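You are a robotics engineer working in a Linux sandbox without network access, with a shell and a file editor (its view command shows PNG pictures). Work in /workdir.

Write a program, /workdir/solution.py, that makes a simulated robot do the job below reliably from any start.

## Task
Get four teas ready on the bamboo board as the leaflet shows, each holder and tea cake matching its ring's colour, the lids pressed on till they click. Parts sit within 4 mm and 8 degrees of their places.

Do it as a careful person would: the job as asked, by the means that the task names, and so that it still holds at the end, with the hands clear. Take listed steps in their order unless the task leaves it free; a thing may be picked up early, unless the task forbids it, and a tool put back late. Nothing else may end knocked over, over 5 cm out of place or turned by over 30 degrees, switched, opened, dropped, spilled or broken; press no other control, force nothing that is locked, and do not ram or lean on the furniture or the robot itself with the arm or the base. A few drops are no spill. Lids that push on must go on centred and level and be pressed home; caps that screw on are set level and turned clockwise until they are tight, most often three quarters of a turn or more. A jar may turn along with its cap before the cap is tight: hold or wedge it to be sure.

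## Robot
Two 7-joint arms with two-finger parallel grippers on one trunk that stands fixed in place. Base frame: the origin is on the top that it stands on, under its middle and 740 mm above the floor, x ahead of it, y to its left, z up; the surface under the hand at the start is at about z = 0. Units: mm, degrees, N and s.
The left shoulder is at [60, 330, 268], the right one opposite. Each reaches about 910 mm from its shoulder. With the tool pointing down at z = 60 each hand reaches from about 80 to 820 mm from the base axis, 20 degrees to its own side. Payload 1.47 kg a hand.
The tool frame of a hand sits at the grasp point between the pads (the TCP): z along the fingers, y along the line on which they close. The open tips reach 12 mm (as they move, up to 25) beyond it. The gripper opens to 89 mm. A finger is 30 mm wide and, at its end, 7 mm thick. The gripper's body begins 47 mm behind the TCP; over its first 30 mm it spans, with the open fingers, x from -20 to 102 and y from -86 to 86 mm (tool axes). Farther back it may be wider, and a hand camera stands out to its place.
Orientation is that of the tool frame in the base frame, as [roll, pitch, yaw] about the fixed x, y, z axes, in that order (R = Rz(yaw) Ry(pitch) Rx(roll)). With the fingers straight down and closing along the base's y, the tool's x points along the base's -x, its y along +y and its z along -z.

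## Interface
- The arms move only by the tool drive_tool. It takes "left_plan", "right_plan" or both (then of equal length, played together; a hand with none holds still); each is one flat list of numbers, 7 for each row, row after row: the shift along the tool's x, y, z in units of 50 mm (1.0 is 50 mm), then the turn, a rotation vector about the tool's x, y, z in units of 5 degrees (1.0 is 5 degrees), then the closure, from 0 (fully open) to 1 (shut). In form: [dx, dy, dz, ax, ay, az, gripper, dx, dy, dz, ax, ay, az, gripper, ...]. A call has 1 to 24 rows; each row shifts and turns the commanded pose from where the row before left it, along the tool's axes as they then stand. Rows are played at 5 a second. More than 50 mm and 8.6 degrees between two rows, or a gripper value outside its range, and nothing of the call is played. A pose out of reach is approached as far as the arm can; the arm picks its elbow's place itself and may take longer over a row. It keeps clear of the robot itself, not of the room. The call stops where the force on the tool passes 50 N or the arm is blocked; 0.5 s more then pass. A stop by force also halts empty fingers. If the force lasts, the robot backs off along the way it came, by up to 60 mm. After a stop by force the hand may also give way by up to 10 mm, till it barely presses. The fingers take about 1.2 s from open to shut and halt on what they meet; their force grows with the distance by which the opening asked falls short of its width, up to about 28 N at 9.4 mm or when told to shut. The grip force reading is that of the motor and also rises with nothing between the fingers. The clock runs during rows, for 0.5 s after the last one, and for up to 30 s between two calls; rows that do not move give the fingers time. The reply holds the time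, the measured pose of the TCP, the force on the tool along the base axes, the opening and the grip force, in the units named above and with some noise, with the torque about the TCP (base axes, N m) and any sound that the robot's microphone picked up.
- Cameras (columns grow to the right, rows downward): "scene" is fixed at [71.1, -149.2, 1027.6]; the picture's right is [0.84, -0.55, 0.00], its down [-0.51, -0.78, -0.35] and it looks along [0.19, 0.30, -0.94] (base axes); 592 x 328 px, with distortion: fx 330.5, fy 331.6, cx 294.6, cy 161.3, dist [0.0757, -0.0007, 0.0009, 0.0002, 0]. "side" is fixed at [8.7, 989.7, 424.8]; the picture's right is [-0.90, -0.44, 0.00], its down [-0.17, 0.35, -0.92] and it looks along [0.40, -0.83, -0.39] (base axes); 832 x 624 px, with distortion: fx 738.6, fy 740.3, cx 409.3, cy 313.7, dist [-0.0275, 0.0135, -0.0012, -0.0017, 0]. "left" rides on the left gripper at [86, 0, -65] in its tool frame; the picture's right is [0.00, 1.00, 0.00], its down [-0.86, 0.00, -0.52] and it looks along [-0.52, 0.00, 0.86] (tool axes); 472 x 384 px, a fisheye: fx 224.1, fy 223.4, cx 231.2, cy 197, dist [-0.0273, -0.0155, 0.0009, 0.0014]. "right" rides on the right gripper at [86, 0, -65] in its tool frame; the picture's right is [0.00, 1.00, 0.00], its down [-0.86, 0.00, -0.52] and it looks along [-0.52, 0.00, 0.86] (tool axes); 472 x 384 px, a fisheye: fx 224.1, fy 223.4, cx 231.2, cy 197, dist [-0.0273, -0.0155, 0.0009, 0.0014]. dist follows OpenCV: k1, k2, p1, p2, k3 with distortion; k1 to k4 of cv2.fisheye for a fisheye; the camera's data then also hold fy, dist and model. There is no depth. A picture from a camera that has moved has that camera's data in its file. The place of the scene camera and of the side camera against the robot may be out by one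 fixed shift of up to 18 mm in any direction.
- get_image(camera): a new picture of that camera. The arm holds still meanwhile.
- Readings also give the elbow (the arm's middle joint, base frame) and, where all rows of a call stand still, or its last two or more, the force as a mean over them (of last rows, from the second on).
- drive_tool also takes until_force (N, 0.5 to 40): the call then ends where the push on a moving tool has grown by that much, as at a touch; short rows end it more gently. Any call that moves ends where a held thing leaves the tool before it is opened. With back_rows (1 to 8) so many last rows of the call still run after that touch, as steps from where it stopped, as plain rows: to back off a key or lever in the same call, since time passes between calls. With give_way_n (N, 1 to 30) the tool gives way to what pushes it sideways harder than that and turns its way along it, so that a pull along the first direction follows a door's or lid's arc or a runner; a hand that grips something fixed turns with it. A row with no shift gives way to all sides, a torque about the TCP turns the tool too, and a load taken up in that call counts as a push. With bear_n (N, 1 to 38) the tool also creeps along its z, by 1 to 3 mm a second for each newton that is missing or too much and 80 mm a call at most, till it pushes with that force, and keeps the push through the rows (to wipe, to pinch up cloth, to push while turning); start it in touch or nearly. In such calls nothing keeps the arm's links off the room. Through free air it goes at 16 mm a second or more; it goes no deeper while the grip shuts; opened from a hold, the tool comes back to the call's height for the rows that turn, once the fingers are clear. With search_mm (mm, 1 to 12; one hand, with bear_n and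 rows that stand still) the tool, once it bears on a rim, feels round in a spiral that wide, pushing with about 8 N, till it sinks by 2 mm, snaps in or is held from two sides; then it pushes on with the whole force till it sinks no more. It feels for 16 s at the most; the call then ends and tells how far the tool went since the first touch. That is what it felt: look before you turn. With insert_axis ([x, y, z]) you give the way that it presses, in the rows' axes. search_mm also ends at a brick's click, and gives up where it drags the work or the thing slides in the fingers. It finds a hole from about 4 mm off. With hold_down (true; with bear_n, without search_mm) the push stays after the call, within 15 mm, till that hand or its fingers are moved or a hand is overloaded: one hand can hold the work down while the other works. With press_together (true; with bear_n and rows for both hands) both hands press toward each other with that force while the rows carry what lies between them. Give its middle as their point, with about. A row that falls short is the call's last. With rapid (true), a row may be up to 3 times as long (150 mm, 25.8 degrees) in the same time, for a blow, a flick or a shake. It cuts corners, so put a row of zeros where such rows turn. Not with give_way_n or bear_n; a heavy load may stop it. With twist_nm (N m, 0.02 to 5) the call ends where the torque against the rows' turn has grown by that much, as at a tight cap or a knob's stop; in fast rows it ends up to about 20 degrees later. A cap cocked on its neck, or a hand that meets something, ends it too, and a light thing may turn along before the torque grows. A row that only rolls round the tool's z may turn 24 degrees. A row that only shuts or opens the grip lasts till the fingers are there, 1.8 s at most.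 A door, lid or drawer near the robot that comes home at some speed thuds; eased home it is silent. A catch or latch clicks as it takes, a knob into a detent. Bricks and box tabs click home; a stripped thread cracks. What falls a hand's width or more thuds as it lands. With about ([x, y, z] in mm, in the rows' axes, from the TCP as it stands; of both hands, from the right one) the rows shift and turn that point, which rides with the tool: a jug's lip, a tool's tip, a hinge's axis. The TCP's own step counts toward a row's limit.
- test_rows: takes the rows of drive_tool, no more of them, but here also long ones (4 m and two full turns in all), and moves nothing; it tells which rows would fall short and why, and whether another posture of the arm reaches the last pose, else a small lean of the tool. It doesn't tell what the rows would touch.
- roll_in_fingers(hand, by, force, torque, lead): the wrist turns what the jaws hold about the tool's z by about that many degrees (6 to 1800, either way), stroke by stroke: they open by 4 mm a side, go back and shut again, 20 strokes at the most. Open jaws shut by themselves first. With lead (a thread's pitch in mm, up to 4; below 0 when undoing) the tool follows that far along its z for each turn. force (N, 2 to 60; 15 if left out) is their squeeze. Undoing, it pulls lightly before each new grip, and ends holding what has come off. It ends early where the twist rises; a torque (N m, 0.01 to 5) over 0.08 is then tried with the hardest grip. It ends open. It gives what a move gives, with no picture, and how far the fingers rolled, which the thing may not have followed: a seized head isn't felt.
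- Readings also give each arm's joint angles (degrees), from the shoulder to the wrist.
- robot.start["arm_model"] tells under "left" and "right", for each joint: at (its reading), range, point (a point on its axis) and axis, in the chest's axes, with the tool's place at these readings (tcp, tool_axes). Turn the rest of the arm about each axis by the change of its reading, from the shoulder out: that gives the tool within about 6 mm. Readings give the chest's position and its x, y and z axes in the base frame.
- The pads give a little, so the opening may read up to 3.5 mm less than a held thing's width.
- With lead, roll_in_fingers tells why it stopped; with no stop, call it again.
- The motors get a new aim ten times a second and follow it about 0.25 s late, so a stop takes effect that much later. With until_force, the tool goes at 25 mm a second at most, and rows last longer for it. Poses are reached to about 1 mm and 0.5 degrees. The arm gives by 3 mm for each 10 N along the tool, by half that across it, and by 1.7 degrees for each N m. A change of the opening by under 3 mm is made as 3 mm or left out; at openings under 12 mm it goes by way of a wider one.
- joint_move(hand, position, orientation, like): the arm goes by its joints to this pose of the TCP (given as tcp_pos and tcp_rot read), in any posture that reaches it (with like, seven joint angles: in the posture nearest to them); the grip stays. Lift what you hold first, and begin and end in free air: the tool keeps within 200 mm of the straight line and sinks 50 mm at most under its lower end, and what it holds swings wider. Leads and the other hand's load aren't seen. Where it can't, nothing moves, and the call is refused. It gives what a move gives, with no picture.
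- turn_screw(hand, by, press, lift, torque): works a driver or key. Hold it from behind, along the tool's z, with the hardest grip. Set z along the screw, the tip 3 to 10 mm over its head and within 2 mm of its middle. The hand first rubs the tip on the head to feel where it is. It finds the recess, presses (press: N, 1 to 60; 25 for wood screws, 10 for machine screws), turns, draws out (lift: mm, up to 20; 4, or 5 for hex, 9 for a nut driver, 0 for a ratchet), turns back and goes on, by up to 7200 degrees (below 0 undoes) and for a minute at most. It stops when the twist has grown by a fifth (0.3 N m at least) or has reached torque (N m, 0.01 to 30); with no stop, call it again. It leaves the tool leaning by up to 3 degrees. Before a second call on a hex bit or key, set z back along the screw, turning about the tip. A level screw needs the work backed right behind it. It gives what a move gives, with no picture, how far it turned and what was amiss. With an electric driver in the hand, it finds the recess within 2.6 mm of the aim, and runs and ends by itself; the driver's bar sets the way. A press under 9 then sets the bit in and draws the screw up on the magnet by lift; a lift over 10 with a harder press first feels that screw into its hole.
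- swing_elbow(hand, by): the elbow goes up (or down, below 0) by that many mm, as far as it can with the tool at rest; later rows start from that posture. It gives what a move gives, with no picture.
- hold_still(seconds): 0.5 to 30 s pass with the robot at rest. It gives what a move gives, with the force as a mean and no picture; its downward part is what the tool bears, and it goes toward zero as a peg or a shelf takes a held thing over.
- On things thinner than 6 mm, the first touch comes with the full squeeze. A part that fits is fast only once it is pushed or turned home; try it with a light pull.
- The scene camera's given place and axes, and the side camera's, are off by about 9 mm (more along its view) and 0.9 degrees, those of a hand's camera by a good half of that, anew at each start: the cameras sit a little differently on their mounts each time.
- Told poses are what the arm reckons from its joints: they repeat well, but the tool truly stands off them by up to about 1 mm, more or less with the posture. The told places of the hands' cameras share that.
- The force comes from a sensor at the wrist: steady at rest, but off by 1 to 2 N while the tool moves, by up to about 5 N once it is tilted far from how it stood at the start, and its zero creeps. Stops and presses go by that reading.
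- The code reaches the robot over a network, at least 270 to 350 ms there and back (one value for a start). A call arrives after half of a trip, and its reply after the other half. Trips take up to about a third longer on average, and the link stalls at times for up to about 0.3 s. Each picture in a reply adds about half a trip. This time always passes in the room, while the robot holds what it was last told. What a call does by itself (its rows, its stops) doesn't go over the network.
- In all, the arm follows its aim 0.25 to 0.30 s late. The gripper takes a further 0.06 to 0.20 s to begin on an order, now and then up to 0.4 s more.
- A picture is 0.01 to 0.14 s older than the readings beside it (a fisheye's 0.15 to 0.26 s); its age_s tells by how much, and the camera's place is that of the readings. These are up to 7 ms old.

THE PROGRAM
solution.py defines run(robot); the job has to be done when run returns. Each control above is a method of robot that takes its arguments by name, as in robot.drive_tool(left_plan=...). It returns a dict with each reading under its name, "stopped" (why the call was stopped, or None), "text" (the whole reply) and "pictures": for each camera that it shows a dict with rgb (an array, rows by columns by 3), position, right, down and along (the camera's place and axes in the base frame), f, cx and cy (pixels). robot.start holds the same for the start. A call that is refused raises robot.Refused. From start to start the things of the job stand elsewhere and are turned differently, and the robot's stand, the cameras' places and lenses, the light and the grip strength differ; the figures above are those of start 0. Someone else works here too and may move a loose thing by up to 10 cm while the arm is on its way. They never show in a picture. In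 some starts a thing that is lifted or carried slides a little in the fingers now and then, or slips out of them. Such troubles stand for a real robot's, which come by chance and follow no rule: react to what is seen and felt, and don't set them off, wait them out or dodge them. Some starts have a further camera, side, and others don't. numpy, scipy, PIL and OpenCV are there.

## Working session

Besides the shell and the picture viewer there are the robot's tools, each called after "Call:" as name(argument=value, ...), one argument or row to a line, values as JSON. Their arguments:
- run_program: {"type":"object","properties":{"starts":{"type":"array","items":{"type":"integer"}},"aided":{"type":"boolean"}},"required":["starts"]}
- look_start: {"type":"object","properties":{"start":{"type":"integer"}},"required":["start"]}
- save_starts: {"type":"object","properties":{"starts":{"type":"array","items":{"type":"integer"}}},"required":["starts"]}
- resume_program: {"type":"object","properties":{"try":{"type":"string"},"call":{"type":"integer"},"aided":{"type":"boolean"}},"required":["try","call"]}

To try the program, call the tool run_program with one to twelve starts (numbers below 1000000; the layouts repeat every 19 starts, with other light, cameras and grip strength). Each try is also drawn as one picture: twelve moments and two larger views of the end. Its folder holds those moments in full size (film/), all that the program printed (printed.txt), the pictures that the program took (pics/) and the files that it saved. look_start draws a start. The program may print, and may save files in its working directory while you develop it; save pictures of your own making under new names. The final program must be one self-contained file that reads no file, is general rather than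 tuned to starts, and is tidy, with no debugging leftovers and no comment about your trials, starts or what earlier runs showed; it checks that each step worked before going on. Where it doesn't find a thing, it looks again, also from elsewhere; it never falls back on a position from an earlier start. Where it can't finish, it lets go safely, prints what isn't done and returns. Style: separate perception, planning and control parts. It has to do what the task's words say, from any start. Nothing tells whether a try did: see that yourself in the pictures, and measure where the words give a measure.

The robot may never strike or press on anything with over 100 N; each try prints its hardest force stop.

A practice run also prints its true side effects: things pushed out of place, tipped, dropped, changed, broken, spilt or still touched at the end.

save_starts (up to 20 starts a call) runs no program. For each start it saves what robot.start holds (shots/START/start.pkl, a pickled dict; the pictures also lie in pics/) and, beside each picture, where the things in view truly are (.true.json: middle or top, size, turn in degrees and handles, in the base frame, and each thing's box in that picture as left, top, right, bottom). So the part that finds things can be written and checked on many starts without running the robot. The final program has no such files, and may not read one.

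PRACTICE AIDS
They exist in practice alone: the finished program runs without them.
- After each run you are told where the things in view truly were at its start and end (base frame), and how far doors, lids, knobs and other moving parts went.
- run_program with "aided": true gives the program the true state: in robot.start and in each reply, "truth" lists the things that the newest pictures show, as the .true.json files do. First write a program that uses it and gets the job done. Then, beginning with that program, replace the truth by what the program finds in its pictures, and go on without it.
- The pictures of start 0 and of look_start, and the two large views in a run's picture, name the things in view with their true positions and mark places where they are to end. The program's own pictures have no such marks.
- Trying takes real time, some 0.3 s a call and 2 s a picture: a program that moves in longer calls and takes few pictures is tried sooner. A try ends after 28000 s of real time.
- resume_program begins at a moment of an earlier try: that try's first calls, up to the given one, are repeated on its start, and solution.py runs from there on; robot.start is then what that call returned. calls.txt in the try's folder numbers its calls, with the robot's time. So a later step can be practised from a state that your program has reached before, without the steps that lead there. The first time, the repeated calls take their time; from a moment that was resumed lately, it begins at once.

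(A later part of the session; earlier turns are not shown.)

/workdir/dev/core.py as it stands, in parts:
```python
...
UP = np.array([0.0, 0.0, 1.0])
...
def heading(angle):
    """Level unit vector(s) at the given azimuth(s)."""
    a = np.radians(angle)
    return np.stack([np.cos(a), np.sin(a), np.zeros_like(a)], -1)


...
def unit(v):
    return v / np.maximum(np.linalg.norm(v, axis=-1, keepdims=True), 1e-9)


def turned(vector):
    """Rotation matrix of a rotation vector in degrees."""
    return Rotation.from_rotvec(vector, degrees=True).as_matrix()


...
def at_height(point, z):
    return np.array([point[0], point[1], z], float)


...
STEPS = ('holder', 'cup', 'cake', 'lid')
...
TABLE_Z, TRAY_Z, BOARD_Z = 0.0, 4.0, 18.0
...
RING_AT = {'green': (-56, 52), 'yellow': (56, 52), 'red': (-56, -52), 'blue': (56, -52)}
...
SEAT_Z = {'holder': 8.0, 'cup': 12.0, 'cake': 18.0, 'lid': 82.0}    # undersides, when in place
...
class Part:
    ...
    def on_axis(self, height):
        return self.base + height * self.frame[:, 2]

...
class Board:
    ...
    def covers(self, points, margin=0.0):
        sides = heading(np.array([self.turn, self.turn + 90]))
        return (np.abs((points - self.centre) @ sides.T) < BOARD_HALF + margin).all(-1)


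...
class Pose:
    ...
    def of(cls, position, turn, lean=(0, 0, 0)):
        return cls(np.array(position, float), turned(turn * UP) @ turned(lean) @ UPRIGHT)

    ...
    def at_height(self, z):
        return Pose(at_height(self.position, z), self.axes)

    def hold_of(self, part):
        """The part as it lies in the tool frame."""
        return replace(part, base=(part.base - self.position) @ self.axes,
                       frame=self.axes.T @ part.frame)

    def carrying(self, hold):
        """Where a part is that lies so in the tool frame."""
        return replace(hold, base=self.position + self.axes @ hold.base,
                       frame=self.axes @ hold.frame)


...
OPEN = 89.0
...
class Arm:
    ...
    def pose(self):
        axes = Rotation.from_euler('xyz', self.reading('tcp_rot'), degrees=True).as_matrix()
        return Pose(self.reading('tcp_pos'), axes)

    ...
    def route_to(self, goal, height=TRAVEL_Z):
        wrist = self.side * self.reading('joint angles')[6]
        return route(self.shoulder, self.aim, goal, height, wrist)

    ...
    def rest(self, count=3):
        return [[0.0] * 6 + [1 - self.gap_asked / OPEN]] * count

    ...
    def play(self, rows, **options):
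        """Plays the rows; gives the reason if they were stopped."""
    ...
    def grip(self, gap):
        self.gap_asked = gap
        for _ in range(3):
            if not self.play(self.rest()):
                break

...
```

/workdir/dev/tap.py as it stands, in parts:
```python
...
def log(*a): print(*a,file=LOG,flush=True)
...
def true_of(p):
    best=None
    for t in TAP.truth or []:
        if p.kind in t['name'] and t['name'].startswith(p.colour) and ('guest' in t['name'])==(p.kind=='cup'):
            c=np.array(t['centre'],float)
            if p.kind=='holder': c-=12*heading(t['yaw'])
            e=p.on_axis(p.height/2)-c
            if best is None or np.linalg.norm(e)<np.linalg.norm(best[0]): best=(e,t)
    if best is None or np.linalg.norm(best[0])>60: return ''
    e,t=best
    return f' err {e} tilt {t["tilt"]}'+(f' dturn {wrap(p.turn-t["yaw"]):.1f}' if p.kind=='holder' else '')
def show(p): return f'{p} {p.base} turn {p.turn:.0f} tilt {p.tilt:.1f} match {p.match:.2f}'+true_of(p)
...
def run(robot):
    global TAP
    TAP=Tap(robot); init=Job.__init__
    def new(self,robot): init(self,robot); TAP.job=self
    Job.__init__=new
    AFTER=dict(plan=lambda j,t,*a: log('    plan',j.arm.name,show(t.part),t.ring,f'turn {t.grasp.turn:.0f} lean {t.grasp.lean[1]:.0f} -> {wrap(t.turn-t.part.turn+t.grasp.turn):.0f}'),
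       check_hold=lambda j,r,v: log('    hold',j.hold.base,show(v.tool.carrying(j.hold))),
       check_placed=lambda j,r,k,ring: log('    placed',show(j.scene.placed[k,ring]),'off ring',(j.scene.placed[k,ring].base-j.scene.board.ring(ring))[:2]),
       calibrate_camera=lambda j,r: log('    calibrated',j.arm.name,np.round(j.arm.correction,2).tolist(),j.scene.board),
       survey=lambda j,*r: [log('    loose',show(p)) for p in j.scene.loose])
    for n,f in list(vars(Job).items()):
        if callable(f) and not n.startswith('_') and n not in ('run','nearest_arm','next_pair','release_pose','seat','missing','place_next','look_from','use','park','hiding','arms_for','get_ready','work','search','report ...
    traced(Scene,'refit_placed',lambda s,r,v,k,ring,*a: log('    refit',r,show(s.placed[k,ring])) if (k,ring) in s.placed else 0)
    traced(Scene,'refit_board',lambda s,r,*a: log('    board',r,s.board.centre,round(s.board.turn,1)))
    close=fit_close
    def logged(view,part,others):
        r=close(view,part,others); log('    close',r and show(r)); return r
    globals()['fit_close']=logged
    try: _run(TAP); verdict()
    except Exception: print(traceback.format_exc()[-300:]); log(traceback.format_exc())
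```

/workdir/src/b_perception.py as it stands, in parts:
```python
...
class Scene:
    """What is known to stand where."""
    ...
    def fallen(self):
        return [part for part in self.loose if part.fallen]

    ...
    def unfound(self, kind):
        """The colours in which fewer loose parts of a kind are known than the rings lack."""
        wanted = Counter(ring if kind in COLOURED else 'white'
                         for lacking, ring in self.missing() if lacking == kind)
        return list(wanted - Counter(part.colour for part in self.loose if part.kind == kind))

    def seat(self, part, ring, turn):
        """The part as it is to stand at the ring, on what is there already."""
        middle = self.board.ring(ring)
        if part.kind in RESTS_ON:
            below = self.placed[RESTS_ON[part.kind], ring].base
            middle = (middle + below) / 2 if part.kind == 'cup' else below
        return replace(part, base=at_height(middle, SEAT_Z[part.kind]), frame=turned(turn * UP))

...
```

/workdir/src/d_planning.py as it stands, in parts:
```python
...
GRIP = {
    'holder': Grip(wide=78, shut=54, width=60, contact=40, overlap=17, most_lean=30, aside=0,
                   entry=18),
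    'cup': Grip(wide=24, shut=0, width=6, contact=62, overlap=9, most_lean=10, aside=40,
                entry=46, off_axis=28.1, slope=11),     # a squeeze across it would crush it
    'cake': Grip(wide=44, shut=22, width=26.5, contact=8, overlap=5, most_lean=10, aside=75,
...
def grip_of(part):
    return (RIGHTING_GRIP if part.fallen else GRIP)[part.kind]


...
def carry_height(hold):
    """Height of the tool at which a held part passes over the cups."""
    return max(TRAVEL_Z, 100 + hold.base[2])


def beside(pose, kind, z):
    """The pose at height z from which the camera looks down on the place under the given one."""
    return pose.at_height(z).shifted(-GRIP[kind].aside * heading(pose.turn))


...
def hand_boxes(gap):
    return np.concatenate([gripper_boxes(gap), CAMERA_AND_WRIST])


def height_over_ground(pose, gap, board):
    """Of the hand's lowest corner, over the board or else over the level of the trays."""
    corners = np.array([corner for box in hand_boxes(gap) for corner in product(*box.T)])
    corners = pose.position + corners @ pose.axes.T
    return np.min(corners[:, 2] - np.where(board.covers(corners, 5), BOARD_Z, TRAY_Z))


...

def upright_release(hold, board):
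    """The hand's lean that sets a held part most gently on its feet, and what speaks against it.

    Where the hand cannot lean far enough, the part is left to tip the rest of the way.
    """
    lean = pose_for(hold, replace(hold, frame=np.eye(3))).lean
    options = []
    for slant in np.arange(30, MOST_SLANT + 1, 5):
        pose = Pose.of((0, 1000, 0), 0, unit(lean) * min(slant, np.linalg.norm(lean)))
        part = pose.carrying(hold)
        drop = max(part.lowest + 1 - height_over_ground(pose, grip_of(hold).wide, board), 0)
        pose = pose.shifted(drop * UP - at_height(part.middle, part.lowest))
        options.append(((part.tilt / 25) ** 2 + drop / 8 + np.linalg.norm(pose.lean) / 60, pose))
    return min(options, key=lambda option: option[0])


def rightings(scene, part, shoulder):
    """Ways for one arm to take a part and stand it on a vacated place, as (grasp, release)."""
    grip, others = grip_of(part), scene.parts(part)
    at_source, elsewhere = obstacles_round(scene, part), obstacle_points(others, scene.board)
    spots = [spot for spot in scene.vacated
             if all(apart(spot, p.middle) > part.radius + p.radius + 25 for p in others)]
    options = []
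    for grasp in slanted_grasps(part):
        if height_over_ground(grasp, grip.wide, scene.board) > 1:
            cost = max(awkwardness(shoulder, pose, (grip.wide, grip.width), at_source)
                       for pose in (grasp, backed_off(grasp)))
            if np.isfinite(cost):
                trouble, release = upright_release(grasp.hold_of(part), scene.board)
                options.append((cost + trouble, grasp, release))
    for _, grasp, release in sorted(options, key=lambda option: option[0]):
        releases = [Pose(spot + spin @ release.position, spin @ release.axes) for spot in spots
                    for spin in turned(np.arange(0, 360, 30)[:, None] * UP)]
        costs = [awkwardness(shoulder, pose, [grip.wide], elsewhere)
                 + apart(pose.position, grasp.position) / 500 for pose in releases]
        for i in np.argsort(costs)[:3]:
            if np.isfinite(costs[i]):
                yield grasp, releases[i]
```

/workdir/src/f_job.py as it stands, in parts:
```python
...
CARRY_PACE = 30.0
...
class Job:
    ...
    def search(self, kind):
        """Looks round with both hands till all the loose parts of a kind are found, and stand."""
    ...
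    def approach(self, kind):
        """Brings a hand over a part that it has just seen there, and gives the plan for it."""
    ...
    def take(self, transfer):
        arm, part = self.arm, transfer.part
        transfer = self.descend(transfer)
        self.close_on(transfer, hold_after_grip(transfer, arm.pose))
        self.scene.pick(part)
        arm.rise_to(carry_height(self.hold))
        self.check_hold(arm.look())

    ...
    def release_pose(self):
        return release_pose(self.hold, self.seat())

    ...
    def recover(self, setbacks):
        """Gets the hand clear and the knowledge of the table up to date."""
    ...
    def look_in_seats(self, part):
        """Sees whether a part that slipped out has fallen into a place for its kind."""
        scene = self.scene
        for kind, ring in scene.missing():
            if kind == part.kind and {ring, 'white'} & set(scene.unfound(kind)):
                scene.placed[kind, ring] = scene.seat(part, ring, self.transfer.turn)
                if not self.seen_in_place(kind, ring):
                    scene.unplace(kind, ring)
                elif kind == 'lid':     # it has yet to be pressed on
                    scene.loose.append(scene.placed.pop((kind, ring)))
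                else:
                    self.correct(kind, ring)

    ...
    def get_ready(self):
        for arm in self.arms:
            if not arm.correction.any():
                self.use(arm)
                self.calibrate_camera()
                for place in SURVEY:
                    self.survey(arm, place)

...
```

```bash
cd /workdir && python3 - <<'EOF'
def sub(f, a, b, n=1):
    s=open(f).read(); assert s.count(a)>=1, (f,a); assert n!=1 or s.count(a)==1, ('dup',f,a); open(f,'w').write(s.replace(a,b))
P='src/b_perception.py'; J='src/f_job.py'; D='src/d_planning.py'
sub(J,"            if kind == part.kind and {ring, 'white'} & set(scene.unfound(kind)):","""            if (kind == part.kind and part.colour in (ring, 'white')
                    and part.colour in scene.unfound(kind)):""")
sub(P,"        return replace(part, base=at_height(middle, SEAT_Z[part.kind]), frame=turned(turn * UP))","        return Part(part.kind, part.colour, at_height(middle, SEAT_Z[part.kind]), turned(turn * UP))")
sub(D,'''def height_over_ground(pose, gap, board):
    """Of the hand's lowest corner, over the board or else over the level of the trays."""
    corners = np.array([corner for box in hand_boxes(gap) for corner in product(*box.T)])
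    corners = pose.position + corners @ pose.axes.T
    return np.min(corners[:, 2] - np.where(board.covers(corners, 5), BOARD_Z, TRAY_Z))
''','''def hand_corners(pose, gap):
    corners = np.array([corner for box in hand_boxes(gap) for corner in product(*box.T)])
    return pose.position + corners @ pose.axes.T


def clear_of_ground(pose, gap, board):
    corners = hand_corners(pose, gap)
    return (corners[:, 2] > np.where(board.covers(corners, 5), BOARD_Z, TRAY_Z) + 0.5).all()
''')
sub(D,"def upright_release(hold, board):","def upright_release(hold):")
sub(D,"Pose.of((0, 1000, 0), 0, unit(lean)","Pose.of(UP, 0, unit(lean)")
sub(D,"drop = max(part.lowest + 1 - height_over_ground(pose, grip_of(hold).wide, board), 0)","drop = max(part.lowest + 3 - hand_corners(pose, grip_of(hold).wide)[:, 2].min(), 0)")
sub(D,"if height_over_ground(grasp, grip.wide, scene.board) > 1:","if clear_of_ground(grasp, grip.wide, scene.board):")
sub(D,"upright_release(grasp.hold_of(part), scene.board)","upright_release(grasp.hold_of(part))")
sub(D,'''            if np.isfinite(costs[i]):
''','''            if np.isfinite(costs[i]) and clear_of_ground(releases[i], grip.wide, scene.board):
''')
T='dev/tap.py'
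sub(T,"AFTER=dict(plan=lambda j,t,*a:","AFTER=dict(examine=lambda j,r,p: log('    examined',show(p),'->',r and show(r),r and r.fallen),plan_righting=lambda j,r,p: log('    righting',j.arm.name,'grasp',r[0].position,round(r[0].turn),r[0].lean,'release',r[1].position,round(r[1].turn),r[1].lean,'tilt',round(r[1].carrying(r[0].hold_of(p)).tilt),'low',round(r[1].carrying(r[0].hold_of(p)).lowest)),approach=lambda j,t,*a:")
sub(T,"survey=lambda j,*r: [log('    loose',show(p)) for p in j.scene.loose])","get_ready=lambda j,*r: [log('    loose',show(p)) for p in j.scene.loose if TAP.last['time']<130])")
sub(T,"'hiding','arms_for','get_ready',","'hiding','arms_for','plans','pairs','attend_to_fallen','close_on',")
sub(T,"            e=p.on_axis(p.height/2)-c","            e=p.middle-c")
sub(T,"if p.kind=='holder': c-=12*heading(t['yaw'])","if p.kind=='holder': c-=12*(p.frame[:,0] if p.fallen else heading(t['yaw']))")
EOF
cat > dev/e10.py <<'EOF'
# drops parts on the way and lets the job find and right them; nothing is placed
def run(robot):
    rng=np.random.default_rng(int(abs(robot.start['left_tcp_pos'][0])*10)+SEED)
    job=Job(robot); job.get_ready(); scene=job.scene; phantoms=[]
    parts=Scene.parts; Scene.parts=lambda s,*but: parts(s,*but,*phantoms)
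    pairs=job.pairs; job.pairs=lambda kind: (lambda P:[P[i] for i in rng.permutation(len(P))])(pairs(kind))
    job.look_in_seats=lambda part: None
    for kind in STEPS:
        for _ in range(DROPS[kind]):
            try:
                transfer=job.approach(kind); job.take(transfer); arm=job.arm
                h=carry_height(job.hold); goal=beside(job.release_pose(),kind,h)
                rows=arm.rows(arm.route_to(goal,h),arm.gap_asked,CARRY_PACE)
                cut=int(rng.integers(1,max(len(rows),2)))
                for r in rows[cut:]: r[6]=1-GRIP[kind].wide/OPEN
                arm.gap_asked=GRIP[kind].wide; part=job.hold
                arm.play(rows[:cut+3]+arm.rest()); log('DROPPED',part,arm.pose.position)
            except Setback as e:
                log('SETBACK',e); part=None
            for n in range(3):
                try:
                    job.recover(0); job.search(kind)
                    if not scene.unfound(kind): break
                except Setback as e: log('SETBACK',e)
            log('RESULT',part,'unfound',scene.unfound(kind),'fallen',[show(p) for p in scene.fallen()],'tipped',[(t['name'],t['centre'],t['tilt']) for t in TAP.truth if t['tilt']>8])
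            if scene.unfound(kind) or scene.fallen():
                for p in scene.fallen(): p.fallen=False
                break
        for ring in RING_AT:
            scene.placed[kind,ring]=scene.seat(Part(kind,ring,np.zeros(3)),ring,scene.board.turn); phantoms.append(scene.placed[kind,ring])
SEED=0; DROPS=dict(holder=2,cup=2,cake=2,lid=2)
EOF
python3 dev/build.py e10 tap; grep -n "seen_from\|seen_over" src/*.py | head -20
```

```text
src/a_head.py:98:    seen_from: np.ndarray = None    # place of the camera that took that picture
src/a_head.py:134:    def seen_over(self):
src/a_head.py:135:        return np.linalg.norm(self.base - self.seen_from)
src/a_head.py:145:        sight = self.on_axis(0.8 * self.height) - self.seen_from
src/b_perception.py:357:    part = replace(guess, match=0.0, seen_from=views[-1].eye)
src/b_perception.py:602:            elif seen.match > GOOD_MATCH and (seen.seen_over < 1.1 * part.seen_over
src/b_perception.py:634:        parts.sort(key=lambda part: part.seen_over / 1000 - part.match)
```

Call:
run_program(
  starts=[0,2,3,4],
  aided=true,
)

```text
start 0: the program ran to its end; ended at 4130 s after 1686 calls; force stops 0; side effects: none; picture: runs/028_start0/film.png
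truly, at the start (base frame, mm): bamboo cup board middle [259.0, 141.0, 9.0], turned -89.0 degrees; blue cup holder middle [143.0, 529.0, 21.0], turned 36.0 degrees; white guest cup middle [452.0, 515.0, 41.0], turned -130.0 degrees; blue tea cake middle [380.0, -160.0, 14.0], turned 0.0 degrees; green cup holder middle [187.0, 348.0, 25.0], turned -149.0 degrees; white guest cup middle [452.0, 365.0, 41.0], turned -50.0 degrees; green tea cake middle [300.0, -160.0, 14.0], turned 0.0 degrees; yellow cup holder middle [231.0, -80.0, 25.0], turned 75.0 degrees; white guest cup middle [452.0, -85.0, 41.0], turned -130.0 degrees; yellow tea cake middle [300.0, 440.0, 14.0], turned 0.0 degrees; red cup holder middle [231.0, -240.0, 25.0], turned -75.0 degrees; white guest cup middle [452.0, -235.0, 41.0], turned -50.0 degrees; red tea cake middle [380.0, 440.0, 14.0], turned 0.0 degrees; white cup lid middle [340.0, 528.0, 13.0], turned 0.0 degrees; white cup lid middle [340.0, 352.0, 13.0], turned 0.0 degrees; white cup lid middle [340.0, -72.0, 13.0], turned 0.0 degrees
truly, at the end (base frame, mm): bamboo cup board middle [259.0, 141.0, 9.0], turned -89.0 degrees; blue cup holder middle [139.0, 517.0, 21.0], turned -40.0 degrees; white guest cup middle [452.0, 515.0, 41.0], turned -130.0 degrees; blue tea cake middle [383.0, -167.0, 14.0], turned 1.0 degrees; green cup holder middle [187.0, 348.0, 25.0], turned -149.0 degrees; white guest cup middle [452.0, 365.0, 41.0], turned -50.0 degrees; green tea cake middle [283.0, 32.0, 28.0], turned 39.0 degrees; yellow cup holder middle [233.0, -92.0, 25.0], turned 76.0 degrees; white guest cup middle [396.0, -51.0, 41.0], turned -19.0 degrees; yellow tea cake middle [306.0, 435.0, 14.0], turned -12.0 degrees; red cup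 holder middle [220.0, -241.0, 25.0], turned -178.0 degrees; white guest cup middle [456.0, -242.0, 41.0], turned -49.0 degrees; red tea cake middle [380.0, 440.0, 14.0], turned 0.0 degrees; white cup lid middle [340.0, 528.0, 13.0], turned 0.0 degrees; white cup lid middle [340.0, 352.0, 13.0], turned 0.0 degrees; white cup lid middle [343.0, -81.0, 13.0], turned 0.0 degrees
VERDICT holder -- -- -- -- | cup -- -- -- -- | cake -- -- -- -- | lid -- -- -- --

start 2: the program ran to its end; ended at 1730 s after 656 calls; force stops 0; side effects: none; picture: runs/028_start2/film.png
truly, at the start (base frame, mm): bamboo cup board middle [295.0, 40.0, 9.0], turned -90.0 degrees; blue cup holder middle [107.0, 144.0, 21.0], turned 136.0 degrees; white guest cup middle [452.0, 415.0, 41.0], turned -130.0 degrees; blue tea cake middle [380.0, -260.0, 14.0], turned 0.0 degrees; green cup holder middle [224.0, 365.0, 25.0], turned 97.0 degrees; white guest cup middle [452.0, 265.0, 41.0], turned -50.0 degrees; green tea cake middle [300.0, -260.0, 14.0], turned 0.0 degrees; yellow cup holder middle [231.0, -180.0, 25.0], turned 75.0 degrees; white guest cup middle [452.0, -185.0, 41.0], turned -130.0 degrees; yellow tea cake middle [300.0, 340.0, 14.0], turned 0.0 degrees; red cup holder middle [231.0, -340.0, 25.0], turned -75.0 degrees; white guest cup middle [452.0, -335.0, 41.0], turned -50.0 degrees; red tea cake middle [380.0, 340.0, 14.0], turned 0.0 degrees; white cup lid middle [340.0, 428.0, 13.0], turned 0.0 degrees; white cup lid middle [340.0, 252.0, 13.0], turned 0.0 degrees; white cup lid middle [340.0, -172.0, 13.0], turned 0.0 degrees
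truly, at the end (base frame, mm): bamboo cup board middle [295.0, 40.0, 9.0], turned -90.0 degrees; blue cup holder middle [228.0, 13.0, 39.0], turned -115.0 degrees; white guest cup middle [449.0, 353.0, 41.0], turned 60.0 degrees; blue tea cake middle [380.0, -260.0, 14.0], turned 0.0 degrees; green cup holder middle [224.0, 365.0, 25.0], turned 97.0 degrees; white guest cup middle [452.0, 265.0, 41.0], turned -50.0 degrees; green tea cake middle [260.0, -161.0, 14.0], turned 144.0 degrees; yellow cup holder middle [232.0, -183.0, 25.0], turned 69.0 degrees; white guest cup middle [449.0, -183.0, 41.0], turned -37.0 degrees; yellow tea cake middle [308.0, 345.0, 14.0], turned -17.0 degrees; red cup holder middle [231.0, -340.0, 25.0], turned -75.0 degrees; white guest cup middle [452.0, -335.0, 41.0], turned -50.0 degrees; red tea cake middle [380.0, 340.0, 14.0], turned 0.0 degrees; white cup lid middle [340.0, 428.0, 13.0], turned 0.0 degrees; white cup lid middle [346.0, 227.0, 19.0], turned -8.0 degrees; white cup lid middle [341.0, -172.0, 13.0], turned 0.0 degrees
VERDICT holder -- -- -- -- | cup -- -- -- -- | cake -- -- -- -- | lid -- -- -- --

start 3: the program ran to its end; ended at 1424 s after 577 calls; force stops 0; side effects: none; picture: runs/028_start3/film.png
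truly, at the start (base frame, mm): bamboo cup board middle [295.0, -10.0, 9.0], turned -90.0 degrees; blue cup holder middle [212.0, 363.0, 25.0], turned 119.0 degrees; white guest cup middle [452.0, 365.0, 41.0], turned -130.0 degrees; blue tea cake middle [380.0, -310.0, 14.0], turned 0.0 degrees; green cup holder middle [231.0, 210.0, 25.0], turned -75.0 degrees; white guest cup middle [452.0, 215.0, 41.0], turned -50.0 degrees; green tea cake middle [300.0, -310.0, 14.0], turned 0.0 degrees; yellow cup holder middle [231.0, -230.0, 25.0], turned 75.0 degrees; white guest cup middle [452.0, -235.0, 41.0], turned -130.0 degrees; yellow tea cake middle [300.0, 290.0, 14.0], turned 0.0 degrees; red cup holder middle [231.0, -390.0, 25.0], turned -75.0 degrees; white guest cup middle [452.0, -385.0, 41.0], turned -50.0 degrees; red tea cake middle [380.0, 290.0, 14.0], turned 0.0 degrees; white cup lid middle [340.0, 378.0, 13.0], turned 0.0 degrees; white cup lid middle [340.0, 202.0, 13.0], turned 0.0 degrees; white cup lid middle [340.0, -222.0, 13.0], turned 0.0 degrees
truly, at the end (base frame, mm): bamboo cup board middle [295.0, -10.0, 9.0], turned -90.0 degrees; blue cup holder middle [215.0, 362.0, 25.0], turned 120.0 degrees; white guest cup middle [454.0, 365.0, 41.0], turned -130.0 degrees; blue tea cake middle [380.0, -309.0, 14.0], turned 1.0 degrees; green cup holder middle [230.0, 231.0, 25.0], turned 101.0 degrees; white guest cup middle [456.0, 215.0, 41.0], turned -50.0 degrees; green tea cake middle [299.0, -260.0, 14.0], turned 10.0 degrees; yellow cup holder middle [231.0, -231.0, 25.0], turned 75.0 degrees; white guest cup middle [453.0, -279.0, 41.0], turned -68.0 degrees; yellow tea cake middle [303.0, 289.0, 14.0], turned 0.0 degrees; red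 cup holder middle [243.0, 36.0, 29.0], turned -89.0 degrees; white guest cup middle [451.0, -378.0, 41.0], turned 44.0 degrees; red tea cake middle [383.0, 290.0, 14.0], turned 0.0 degrees; white cup lid middle [342.0, 377.0, 13.0], turned 0.0 degrees; white cup lid middle [340.0, 200.0, 13.0], turned 27.0 degrees; white cup lid middle [230.0, -376.0, 13.0], turned -19.0 degrees
VERDICT holder -- -- 2.0/1 -- | cup -- -- -- -- | cake -- -- -- -- | lid -- -- -- --

start 4: the program ran to its end; ended at 1459 s after 565 calls; force stops 0; side effects: none; picture: runs/028_start4/film.png
truly, at the start (base frame, mm): bamboo cup board middle [295.0, 90.0, 9.0], turned -90.0 degrees; blue cup holder middle [224.0, 492.0, 25.0], turned 116.0 degrees; white guest cup middle [452.0, 465.0, 41.0], turned -130.0 degrees; blue tea cake middle [380.0, -210.0, 14.0], turned 0.0 degrees; green cup holder middle [231.0, 310.0, 25.0], turned -75.0 degrees; white guest cup middle [452.0, 315.0, 41.0], turned -50.0 degrees; green tea cake middle [300.0, -210.0, 14.0], turned 0.0 degrees; yellow cup holder middle [231.0, -130.0, 25.0], turned 75.0 degrees; white guest cup middle [452.0, -135.0, 41.0], turned -130.0 degrees; yellow tea cake middle [300.0, 390.0, 14.0], turned 0.0 degrees; red cup holder middle [231.0, -290.0, 25.0], turned -75.0 degrees; white guest cup middle [452.0, -285.0, 41.0], turned -50.0 degrees; red tea cake middle [380.0, 390.0, 14.0], turned 0.0 degrees; white cup lid middle [340.0, 478.0, 13.0], turned 0.0 degrees; white cup lid middle [340.0, 302.0, 13.0], turned 0.0 degrees; white cup lid middle [340.0, -122.0, 13.0], turned 0.0 degrees
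truly, at the end (base frame, mm): bamboo cup board middle [295.0, 90.0, 9.0], turned -90.0 degrees; blue cup holder middle [254.0, 391.0, 25.0], turned 57.0 degrees; white guest cup middle [452.0, 467.0, 41.0], turned -130.0 degrees; blue tea cake middle [296.0, -99.0, 20.0], turned 22.0 degrees; green cup holder middle [231.0, 309.0, 25.0], turned -73.0 degrees; white guest cup middle [451.0, 313.0, 41.0], turned -41.0 degrees; green tea cake middle [300.0, -210.0, 14.0], turned 0.0 degrees; yellow cup holder middle [279.0, -95.0, 25.0], turned 156.0 degrees; white guest cup middle [447.0, -123.0, 41.0], turned 178.0 degrees; yellow tea cake middle [300.0, 391.0, 14.0], turned 0.0 degrees; red cup holder middle [231.0, -290.0, 25.0], turned -75.0 degrees; white guest cup middle [452.0, -285.0, 41.0], turned -50.0 degrees; red tea cake middle [380.0, 392.0, 14.0], turned 0.0 degrees; white cup lid middle [342.0, 504.0, 19.0], turned 80.0 degrees; white cup lid middle [336.0, 305.0, 13.0], turned 3.0 degrees; white cup lid middle [230.0, 483.0, 13.0], turned -77.0 degrees
VERDICT holder -- -- -- -- | cup -- -- -- -- | cake -- -- -- -- | lid -- -- -- --
```

```bash
cd /workdir; cat > dev/drops.sh <<'EOF'
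for r in "$@"; do echo "=== $r"; grep -E "DROPPED|RESULT|examined|righting g|righting [lr]|^SETBACK|Traceback" runs/$r/log.txt | sed -E 's/ turn -?[0-9]+//g; s/\[ +/[/g; s/ +/ /g; s/\.[0-9]([] ])/\1/g; s/^ examined ([a-z]+ [a-z]+ \[[^]]*\]) tilt [0-9.]+ match ([0-9.]+)[^>]*->/ ex \1 \2 ->/; s/white //g' | cut -c1-170; done
EOF
bash dev/drops.sh 028_start2 028_start3 028_start4
```

```text
=== 028_start2
SETBACK the left arm fell short
RESULT None unfound [] fallen [] tipped []
DROPPED blue holder [228 2 149]
 ex blue holder [233 23 18. ] 0.97 -> blue holder [232 23 18. ] tilt 0 match 0.88 err [-0 -0 0. ] tilt 0 dturn -0 False
RESULT blue holder unfound [] fallen [] tipped []
DROPPED cup [296 98 182]
 ex cup [329 -132 27] 0.57 -> None None
 ex cup [244 -498 17] 0.66 -> None None
 ex cup [278 -64 30] 0.50 -> None None
 ex cup [329 144 35] 0.65 -> cup [330 150 40] tilt 88 match 0.78 err [0 -0 -0] tilt 88 True
 righting left grasp [390 211 71] -150 [43 -21 -0. ] release [424 431 91] 60 [-11 43 0. ] tilt 6 low 4
 ex cup [452 418 6] 0.78 -> None None
 ex cup [263 -134 21. ] 0.51 -> None None
 ex cup [374 -431 29] 0.59 -> None None
 ex cup [333 -573 42] 0.41 -> None None
 ex cup [277. 128 37] 0.44 -> None None
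 ex red cake [186. -367 4. ] 0.88 -> False False
 ex cup [180 185 52] 0.54 -> None None
 ex cup [120. 279 40] 0.48 -> False False
 ex cup [448 352 4. ] 0.77 -> cup [448 352 4. ] tilt 0 match 0.90 err [-0 -0 -0] tilt 0 False
RESULT cup unfound [] fallen [] tipped []
DROPPED cup [232 -66. 185]
 ex cup [224 47 38] 0.47 -> None None
 ex cup [481 190 44] 0.59 -> None None
 ex cup [338 247 71] 0.64 -> None None
 ex cup [365 -443 18. ] 0.60 -> None None
 ex cup [347 -120 30] 0.45 -> None None
 ex cup [245. -77 48] 0.72 -> cup [233 -88 16] tilt 38 match 0.82 err [0 -1 0] tilt 39 True
 righting right grasp [224 -117 101] 15 [26 -10 -0. ] release [423 -169 88] 60 [-11. 0. -0.] tilt 0 low 4
 ex cup [451 -185 4. ] 0.82 -> cup [448 -184 4. ] tilt 0 match 0.92 err [-0 -1 -0] tilt 0 False
RESULT cup unfound [] fallen [] tipped []
DROPPED yellow cake [299 189 149]
 ex yellow cake [255 255. 4. ] 1.00 -> yellow cake [258 248. 11. ] tilt 30 match 0.91 err [-0 1 5] tilt 180 True
 righting left grasp [257 255 38] -72 [-1 -20. -0. ] release [303 333 32] -60 [-0. 10. 0.] tilt 0 low 5
 ex yellow cake [300. 339 5. ] 0.91 -> yellow cake [297 347. 23] tilt 167 match 0.96 err [-0 0 0] tilt 180 True
 righting left grasp [294 350 36] 147 [5 18 0. ] release [300. 318 32] 90 [-0. -60. -0.] tilt 90 low 12
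 ex yellow cake [300. 330 25. ] 0.96 -> yellow cake [296 335 20] tilt 123 match 0.84 err [0 -0 -0] tilt 127 True
 righting left grasp [301 352 36] -98 [-8 -52 -0. ] release [318. 350 35] 30 [-0. 35. -0.] tilt 35 low 10
 ex yellow cake [304 342 16] 0.84 -> yellow cake [308 344 4. ] tilt 0 match 1.00 err [0 -0 -0] tilt 0 False
RESULT yellow cake unfound [] fallen [] tipped []
DROPPED green cake [305 -114 148]
 ex green cake [256 -166 4. ] 0.82 -> green cake [260 -158 24] tilt 153 match 0.81 err [-0 -2 1] tilt 180 True
SETBACK no hand can take the green cake
 ex green cake [260 -158 24] 0.81 -> green cake [259 -158 24] tilt 151 match 0.85 err [-0 -1 1] tilt 180 True
SETBACK no hand can take the green cake
 ex green holder [334 37 18. ] 0.76 -> None None
 ex green cake [259 -158 24] 0.85 -> green cake [257 -159 12] tilt 29 match 0.82 err [1. -2 6] tilt 180 True
SETBACK no hand can take the green cake
RESULT green cake unfound [] fallen ['green cake [257 -159 12] tilt 29 match 0.82 err [1. -2 6] tilt 180'] tipped [('green tea cake', [260.0, -161.0, 14], 180)]
DROPPED lid [357 194. 150]
 ex lid [347 224 22] 1.00 -> lid [346 215 4. ] tilt 0 match 0.49 err [-0 -11 -5] tilt 9 False
RESULT lid unfound [] fallen [] tipped [('green tea cake', [260.0, -161.0, 14], 180), ('cup lid', [347.0, 227.0, 19], 9)]
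 ex lid [347. 227 4. ] 0.83 -> lid [347. 226 4. ] tilt 0 match 0.58 err [0. -0 -5] tilt 9 False
SETBACK something is in the way to the lid
RESULT None unfound [] fallen [] tipped [('green tea cake', [260.0, -161.0, 14], 180), ('cup lid', [346.0, 227.0, 19], 9)]
=== 028_start3
DROPPED red holder [241 45 151]
 ex red holder [242 48 8. ] 0.95 -> red holder [242 47 8. ] tilt 0 match 0.78 err [0 -0 -0. ] tilt 0 dturn 0 False
RESULT red holder unfound [] fallen [] tipped []
DROPPED green holder [347 46. 151]
 ex green holder [357 119. 11] 0.86 -> green holder [358 114 17] tilt 36 match 0.90 err [-0 0 -0] tilt 36 dturn -0 True
 righting left grasp [355 134 53] -122 [19 -31 -0. ] release [233 218 44] -30 [0. 0. 0.] tilt 0 low 4
 ex green holder [228 221 4. ] 0.90 -> green holder [228 221 4. ] tilt 0 match 0.94 err [0 -0. 0. ] tilt 0 dturn 0 False
RESULT green holder unfound [] fallen [] tipped []
 ex green cake [176 488 0. ] 0.66 -> None None
 ex blue cake [177 410 4. ] 0.65 -> False False
 ex cup [368 -491 18] 0.60 -> None None
 ex cup [246 186. 42] 0.42 -> None None
 ex cup [259 291 14] 0.46 -> None None
 ex cup [95 177 43. ] 0.47 -> None None
 ex cup [469 -160 41. ] 0.53 -> None None
 ex cup [453 -233 4. ] 0.81 -> cup [453. -235 4. ] tilt 0 match 0.88 err [1. -0 -0] tilt 0 False
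DROPPED cup [352 -124 181]
 ex cup [383 -184 25] 0.90 -> cup [385 -186 24] tilt 81 match 0.84 err [0 -0. -0] tilt 81 True
 righting right grasp [411 -262 66] 75 [52 -22 -0. ] release [426 -218 89] 60 [-10 28. 0. ] tilt 2 low 4
 ex cup [453 -234 4] 0.84 -> cup [452. -279 4. ] tilt 0 match 0.82 err [1. -0 -0] tilt 0 False
RESULT cup unfound [] fallen [] tipped []
DROPPED cup [365 -296 183]
 ex cup [409 -350 24] 0.98 -> cup [408 -350 24] tilt 80 match 0.81 err [0 -0 -1] tilt 80 True
 righting right grasp [436 -425 66] -30 [54 27 -0. ] release [435 -358 88] 30 [-11 -19 -0. ] tilt 0 low 4
 ex cup [452 -385 4. ] 0.81 -> cup [451 -378 4. ] tilt 0 match 0.89 err [0 -0 -0] tilt 0 False
RESULT cup unfound [] fallen [] tipped []
SETBACK the blue cake is not where it was
 ex red holder [291 -28 18. ] 0.67 -> None None
RESULT None unfound [] fallen [] tipped []
DROPPED green cake [300 -211 149]
 ex green cake [300. -258. 4.] 1.00 -> green cake [300 -258 4. ] tilt 0 match 1.00 err [1 1 -0] tilt 0 False
RESULT green cake unfound [] fallen [] tipped []
DROPPED lid [191 58 151]
 ex lid [215 9 20] 0.79 -> lid [218 12 37] tilt 31 match 0.99 err [-0. -0 0] tilt 33 True
 righting left grasp [217 10 52] -137 [-2. -8 -0. ] release [231 -372 25] -120 [-0. -30. -0.] tilt 10 low 4
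 ex lid [229 -376 10] 0.99 -> lid [230. -374 4. ] tilt 0 match 1.00 err [-0. 1 0] tilt 0 False
RESULT lid unfound [] fallen [] tipped []
DROPPED lid [218 120 151. ]
 ex lid [267 165 5. ] 0.85 -> lid [267 162 10] tilt 11 match 1.00 err [0 -0 -0] tilt 11 True
 righting left grasp [268 163 26] -67 [-4 -10 -0. ] release [341 200 19] -30 [-0. -0. 0.] tilt 0 low 4
 ex lid [340. 201 4. ] 1.00 -> lid [339 199 4. ] tilt 0 match 1.00 err [-0 -0 0] tilt 0 False
RESULT lid unfound [] fallen [] tipped []
=== 028_start4
DROPPED blue holder [249. 358 150]
 ex blue holder [246 379 4. ] 0.78 -> blue holder [247 380. 4. ] tilt 0 match 0.78 err [-0 0. -0. ] tilt 0 dturn 0 False
RESULT blue holder unfound [] fallen [] tipped []
DROPPED yellow holder [283 -60 150]
 ex yellow cake [295 -121 0. ] 0.68 -> yellow cake [292 -124 10] tilt 41 match 0.62 True
SETBACK no hand can take the yellow cake
 ex yellow cake [292 -124 10] 0.62 -> None None
 ex lid [349 -132 4. ] 0.99 -> lid [349 -132 4. ] tilt 0 match 0.94 err [-0 -0 0] tilt 0 False
 ex cup [261 -50 18. ] 0.71 -> None None
 ex yellow holder [292 -99 4. ] 0.65 -> yellow holder [292 -100 4. ] tilt 0 match 0.83 err [-0 -0 0. ] tilt 0 dturn -0 False
RESULT yellow holder unfound [] fallen [] tipped []
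DROPPED cup [352 198 181]
 ex cup [263 -85 20] 0.75 -> None None
 ex cup [261 -50 18. ] 0.75 -> None None
 ex cup [366 -392 18. ] 0.61 -> None None
 ex cup [416. 273 26] 0.82 -> cup [416 272 25] tilt 80 match 0.80 err [0 -0 -0] tilt 80 True
 righting left grasp [383 349 59] -65 [-20. -24 0. ] release [424 298 91] -60 [11 43 -0. ] tilt 6 low 4
 ex cup [452 311. 6] 0.80 -> cup [450. 310 4. ] tilt 0 match 0.78 err [-0. -0 -0] tilt 0 False
RESULT cup unfound [] fallen [] tipped []
DROPPED cup [220 99 181]
 ex cup [213 242 20] 0.79 -> None None
 ex cup [259 276 21] 0.42 -> None None
 ex cup [285 70 40] 0.83 -> cup [284 68 39] tilt 82 match 0.88 err [-0 -0 0] tilt 82 True
 righting left grasp [353 16 68] -41 [-22 35 -0. ] release [420 -136 92] -90 [10 -33 -0. ] tilt 6 low 4
 ex cup [450 -131 6] 0.88 -> cup [447 -122 4. ] tilt 0 match 0.87 err [0 -0 -0] tilt 0 False
RESULT cup unfound [] fallen [] tipped []
DROPPED blue cake [257 -85 149]
 ex blue cake [197 39 35] 0.64 -> None None
 ex blue cake [260. 365 14] 0.99 -> blue cake [252 370 10] tilt 87 match 0.58 True
SETBACK no hand can take the blue cake
 ex blue cake [252 370 10] 0.58 -> blue cake [251 370 10] tilt 80 match 0.57 True
SETBACK no hand can take the blue cake
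 ex blue cake [251 370 10] 0.57 -> blue cake [252 371 13] tilt 89 match 0.57 True
SETBACK no hand can take the blue cake
RESULT blue cake unfound [] fallen ['blue cake [252 371 13] tilt 89 match 0.57'] tipped [('blue tea cake', [297.0, -100.0, 20], 127)]
DROPPED lid [394 201 151. ]
 ex green cake [184 342 4. ] 0.98 -> False False
 ex lid [386 226 19] 1.00 -> lid [388 231 22] tilt 174 match 0.99 err [0 -2 -11] tilt 7 True
 righting left grasp [386 226 35. ] 74 [-2 -54 0. ] release [340 499 48. ] 90 [0. 45. 0.] tilt 75 low 10
 ex lid [340 486 45. ] 0.99 -> lid [340 506 28] tilt 168 match 0.91 err [0 -0 1] tilt 168 True
 righting left grasp [334 509 41] -49 [9 -60 0. ] release [340 499 42] 90 [0. 40. -0.] tilt 70 low 4
 ex lid [340 486 37] 0.91 -> lid [344 504 4. ] tilt 0 match 0.56 err [2 0 -5] tilt 9 False
RESULT lid unfound [] fallen [] tipped [('blue tea cake', [297.0, -100.0, 20], 127), ('cup lid', [342.0, 504.0, 19], 9)]
DROPPED lid [384 -51 151]
 ex lid [380 -77 4] 0.88 -> lid [381 -73 12] tilt 13 match 0.99 err [0 0. -0] tilt 14 True
 righting right grasp [380 -73 29] -79 [3. -26 0. ] release [229 477 27] 90 [0. -30. 0.] tilt 10 low 4
SETBACK the right arm fell short
 ex lid [229 478 10] 0.99 -> lid [230 482 4. ] tilt 0 match 0.99 err [0 -0 0] tilt 0 False
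RESULT lid unfound [] fallen [] tipped [('blue tea cake', [296.0, -99.0, 20], 127), ('cup lid', [342.0, 504.0, 19], 9)]
```

```bash
cd /workdir && bash dev/drops.sh 028_start0 | grep -v "None None\|False False" | head -70; bash dev/drops.sh 028_start0 | grep -c "None None\|False False"
```

```text
=== 028_start0
DROPPED red holder [209 144 149]
 ex red holder [203 95 59] 0.79 -> red holder [215 81 14] tilt 15 match 0.90 err [-0 1 -0] tilt 15 dturn 0 True
 righting left grasp [207. 86 53] 40 [-13 -7 0. ] release [229. -228 44] -30 [-0. -0. 0.] tilt 0 low 4
 ex red holder [227 -228. 4. ] 0.90 -> red holder [227 -228 4. ] tilt 0 match 0.90 err [0 1 -0. ] tilt 0 dturn -0 False
RESULT red holder unfound [] fallen [] tipped []
DROPPED blue holder [241 308 150. ]
 ex blue cake [286 394. 4. ] 0.56 -> blue cake [280 396 12] tilt 102 match 0.60 True
SETBACK no hand can take the blue cake
 ex blue holder [250 390 26] 0.79 -> blue holder [252 390 28] tilt 82 match 0.85 err [-0 0 -1. ] tilt 82 dturn -0 True
 righting left grasp [266 416 44] 45 [-21. 21 -0. ] release [121 523 38. ] 0 [0. -55. -0.] tilt 5 low 4
 ex blue holder [131 523 6] 0.85 -> blue holder [129 523 0. ] tilt 0 match 0.78 err [-0 -0 -0. ] tilt 0 dturn -0 False
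RESULT blue holder unfound [] fallen [] tipped []
DROPPED cup [361 36 184]
 ex cup [433 -4 27] 0.79 -> cup [434 -3 20] tilt 81 match 0.89 err [-0 0 -0] tilt 81 True
 righting left grasp [444 84 40] -105 [-2 -50 -0. ] release [423 -69 89] -120 [10 28. -0. ] tilt 2 low 4
 ex cup [450 -84 4] 0.89 -> cup [449 -95 4. ] tilt 0 match 0.87 err [-0 0 -0] tilt 0 False
RESULT cup unfound [] fallen [] tipped []
DROPPED cup [344 -25 180]
 ex cup [392 -42 4. ] 0.75 -> cup [393 -42 4. ] tilt 0 match 0.94 err [-0 0 -0] tilt 0 False
RESULT cup unfound [] fallen [] tipped []
DROPPED green cake [276 84 149]
 ex green cake [282 33 18. ] 0.74 -> green cake [281 32 18. ] tilt 0 match 1.00 err [-1 0 -0] tilt 0 False
RESULT green cake unfound [] fallen [] tipped []
DROPPED yellow cake [258 159 150]
 ex yellow cake [269 215 23] 0.82 -> yellow cake [267 221 17] tilt 18 match 0.97 err [-2 0 -1. ] tilt 0 True
 righting left grasp [262 220. 46] 7 [1 -18 -0. ] release [303 440 32] 0 [-0. -0. -0.] tilt 0 low 4
 ex yellow cake [299 440 4. ] 0.97 -> yellow cake [296 441 16] tilt 171 match 0.91 err [-0 -0 -7] tilt 0 True
 righting left grasp [297 440 29] -47 [-0 1 0. ] release [282 450 32] -30 [-0. -60. -0.] tilt 110 low 9
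 ex yellow cake [291 444 24] 0.91 -> yellow cake [286. 446. 21] tilt 136 match 0.81 err [0 0 -1] tilt 127 True
 righting left grasp [278 461 35] -72 [5 -56 -0. ] release [320 440 35] 0 [-0. 35. 0.] tilt 45 low 9
 ex yellow cake [306 440 18] 0.81 -> yellow cake [309 446 16] tilt 175 match 0.93 err [-0 0 -7] tilt 0 True
 righting left grasp [309 446 29] -66 [-0 -4 0. ] release [282 449 32] -30 [-0 -60. -0. ] tilt 120 low 8
 ex yellow cake [292 444 25] 0.93 -> yellow cake [305 434 4. ] tilt 0 match 0.99 err [-0 -0 -0] tilt 0 False
RESULT yellow cake unfound [] fallen [] tipped []
DROPPED lid [365 14 151]
 ex lid [286 -56 23] 0.98 -> lid [287 -55 27] tilt 170 match 0.89 err [-52 16 5] tilt 0 True
 righting right grasp [290 -54 39] -178 [2 -40 0. ] release [339 -267 48. ] -90 [0. 45. -0.] tilt 85 low 8
 ex lid [338 -212 23] 1.00 -> lid [339 -213 21] tilt 172 match 0.73 True
 righting right grasp [341 -211 32] 20 [-7 36 0. ] release [339 -267 40] 90 [0. -60. -0.] tilt 80 low 4
 ex lid [339 -255 39] 0.73 -> lid [330 -199 21] tilt 171 match 0.85 True
 righting right grasp [331 -197 32] 20 [-9 36 0. ] release [339 -267 40] 90 [-0. -60. -0.] tilt 80 low 4
 ex lid [324 -215 4] 0.68 -> lid [322 -207 22] tilt 171 match 0.69 True
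 righting right grasp [323. -209 33] -56 [2 31 0. ] release [339 -267 41. ] 90 [-0. -60. 0.] tilt 80 low 4
 ex lid [339 -255 39] 0.69 -> lid [343 -199 20] tilt 171 match 0.80 True
 righting right grasp [345 -197 32] 10 [-8 35 -0. ] release [339 -267 40] 90 [-0. -60. -0.] tilt 80 low 4
 ex lid [339 -255 39] 0.80 -> lid [318 -209 13] tilt 11 match 0.68 True
 righting right grasp [317 -206 29] 26 [-11 -3 -0. ] release [340 -246 19] -30 [-0. -0. 0.] tilt 0 low 4
 ex lid [339 -246 4. ] 0.68 -> lid [339 -244 21] tilt 171 match 0.67 True
 righting right grasp [337 -249 34. ] 87 [-8 -55 0. ] release [339 -268 48. ] -90 [0. 45. -0.] tilt 75 low 10
 ex lid [339 -255 45. ] 0.67 -> lid [347 -213. 14] tilt 12 match 0.83 True
 righting right grasp [346 -209 30] 24 [-12. 4 0. ] release [338 -246 19] -30 [-0. 0. 0.] tilt 0 low 4
 ex lid [339 -246 4. ] 0.83 -> lid [351 -222 21] tilt 171 match 0.67 True
 righting right grasp [349 -217 34] -79 [5 -57 -0. ] release [339 -269 48. ] -90 [0. 45. -0.] tilt 85 low 10
 ex lid [332 -200. 4. ] 0.88 -> lid [333 -205 21] tilt 173 match 0.69 True
 righting right grasp [335 -203 32] 15 [-6 36 -0. ] release [339 -267 40] 90 [-0. -60. 0.] tilt 80 low 4
 ex lid [339 -255 39] 0.69 -> lid [331 -199 14] tilt 14 match 0.58 True
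 righting right grasp [331 -201 30] 22 [7 -12 -0. ] release [341 -247 19] -30 [0. 0. 0.] tilt 0 low 4
 ex lid [339 -246 4. ] 0.58 -> lid [337 -246 21] tilt 171 match 0.68 True
 righting right grasp [335 -251 33] 88 [-7 -54 0. ] release [339 -268 48. ] -90 [0. 45. -0.] tilt 75 low 10
 ex lid [339 -255 45. ] 0.68 -> lid [342 -212 21] tilt 171 match 0.87 True
 righting right grasp [340 -207 34] -78 [2 -58 -0. ] release [339 -269 48. ] -90 [0. 45. -0.] tilt 85 low 10
 ex lid [332 -199 4] 0.90 -> lid [333 -206 20] tilt 172 match 0.73 True
 righting right grasp [335 -204 32] 21 [-6 35 -0. ] release [339 -267 40] 90 [0. -60. 0.] tilt 80 low 4
 ex lid [339 -255 39] 0.73 -> lid [323 -213 13] tilt 10 match 0.62 True
 righting right grasp [322 -212 29] 29 [-7 -7 0. ] release [340 -247 19] -30 [0. -0. 0.] tilt 0 low 4
 ex lid [339 -246 4. ] 0.62 -> lid [340 -245 21] tilt 172 match 0.68 True
 righting right grasp [338 -250 33] 86 [-7. -55. -0.] release [339 -268 48. ] -90 [0. 45. -0.] tilt 75 low 10
 ex lid [339 -255 45. ] 0.68 -> lid [344 -212 14] tilt 11 match 0.85 True
 righting right grasp [343 -210. 30] 28 [-11 3 -0. ] release [338 -246 19] -30 [0. -0. 0.] tilt 0 low 4
14
```

```bash
cd /workdir && grep -n -B14 "fell short" runs/028_start2/log.txt | head -24 | cut -c1-220; echo; grep -n -B8 "SETBACK in.*fell short" runs/028_start4/log.txt | head -12 | cut -c1-220; echo; grep -n -B8 "blue cake is not where" runs/028_start3/log.txt | head -12 | cut -c1-200
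```

```text
33-    loose white lid [339.7 251.6   4. ] turn 0 tilt 0.0 match 1.00 err [-0.3 -0.4  0.2] tilt 0
34-    loose white lid [340.  427.7   4. ] turn 0 tilt 0.0 match 1.00 err [ 0.  -0.3  0.2] tilt 0
35-    loose yellow cake [299.7 339.    4. ] turn 0 tilt 0.0 match 0.81 err [-0.3 -1.  -0.2] tilt 0
36-    loose red cake [379.8 339.1   4. ] turn 0 tilt 0.0 match 1.00 err [-0.2 -0.9 -0.2] tilt 0
37-      pic 13 [225.8, 353.5, 150.3] [ 1.3  0.4 -0.4]
38-    plan left green holder [224.9 352.9   4. ] turn 97 tilt 0.0 match 0.94 err [-0.6 -0.2  0. ] tilt 0 dturn -0.5 green turn 70 lean 10 -> -117
39-take t=106.8
40-  descend t=106.8
41-      drive left 14 {'until_force': 4} [225.6, 353.1, 82.6] F [0.3, -0.3, -0.1] gap 78.1 0.1 t 113.2  
42-      drive left 3  [225.5, 353.1, 82.5] F [0.1, -0.3, 0.0] gap 78.1 0.0 t 114.6  
43-      pic 14 [225.5, 353.1, 82.5] [ 0.9  0.5 -0.4]
44-    close green holder [225.1 352.4   4. ] turn 97 tilt 0.0 match 0.90 err [-0.3 -0.7  0. ] tilt 0 dturn -0.4
45-      drive left 7 {'until_force': 4} [225.8, 353.0, 70.0] F [0.0, -0.8, 0.0] gap 78.1 0.1 t 117.1  
46-      drive left 3  [225.8, 353.0, 70.1] F [-0.3, -0.9, 0.1] gap 78.1 0.1 t 118.5  
47:   SETBACK in descend the left arm fell short
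48:   SETBACK in take the left arm fell short
49:SETBACK the left arm fell short

426-      MOVED white cup lid [384. -77.  22.] tilt 14 by 3
427-      drive right 5  [380.9, -73.3, 44.5] F [-0.4, 0.6, 0.3] gap 72.4 17.6 t 1395.5  
428-      drive right 10  [380.6, -73.4, 209.8] F [-0.3, 0.5, 0.3] gap 72.4 17.1 t 1398.3  
429-      put_down t=1398.3
430-      drive right 24  [230.8, 477.7, 186.6] F [-0.3, 0.8, 0.8] gap 72.4 17.1 t 1404.7  
431-      drive right 8  [230.6, 478.0, 57.2] F [-0.1, 0.5, 0.4] gap 72.4 17.4 t 1407.1  
432-      drive right 11 {'until_force': 3} [230.9, 478.2, 28.2] F [-0.7, 0.2, 2.1] gap 72.4 16.8 t 1410.1  
433-      drive right 3  [231.2, 478.4, 27.1] F [-0.1, 0.5, 0.1] gap 87.6 0.1 t 1412.0  
434:   SETBACK in examine the right arm fell short
435:   SETBACK in follow_up the right arm fell short
436:   SETBACK in recover the right arm fell short

278-      drive right 3  [380.9, -307.3, 60.1] F [0.0, 0.1, -0.5] gap 44.0 0.0 t 1008.5  
279-      pic 88 [380.9, -307.3, 60.1] [-0.6 -0.3 -0.2]
280-    close blue cake [ 380.6 -308.8    4. ] turn 0 tilt 0.0 match 0.93 err [ 0.6  0.2 -0.2] tilt 0
281-      drive right 6 {'until_force': 4} [381.0, -307.5, 31.0] F [-0.1, -0.2, -0.6] gap 44.0 0.3 t 1011.4  
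282-      drive right 3  [381.1, -307.6, 31.2] F [-0.1, -0.1, -0.6] gap 44.0 0.1 t 1012.9  
283-      drive right 4  [380.6, -309.1, 31.5] F [0.1, -0.1, -0.7] gap 44.0 0.0 t 1014.6  
284-      pic 89 [380.6, -309.1, 31.5] [-0.5 -0.3 -0.2]
285-    close None
286:   SETBACK in descend the blue cake is not where it was
287:   SETBACK in take the blue cake is not where it was
288:SETBACK the blue cake is not where it was
```

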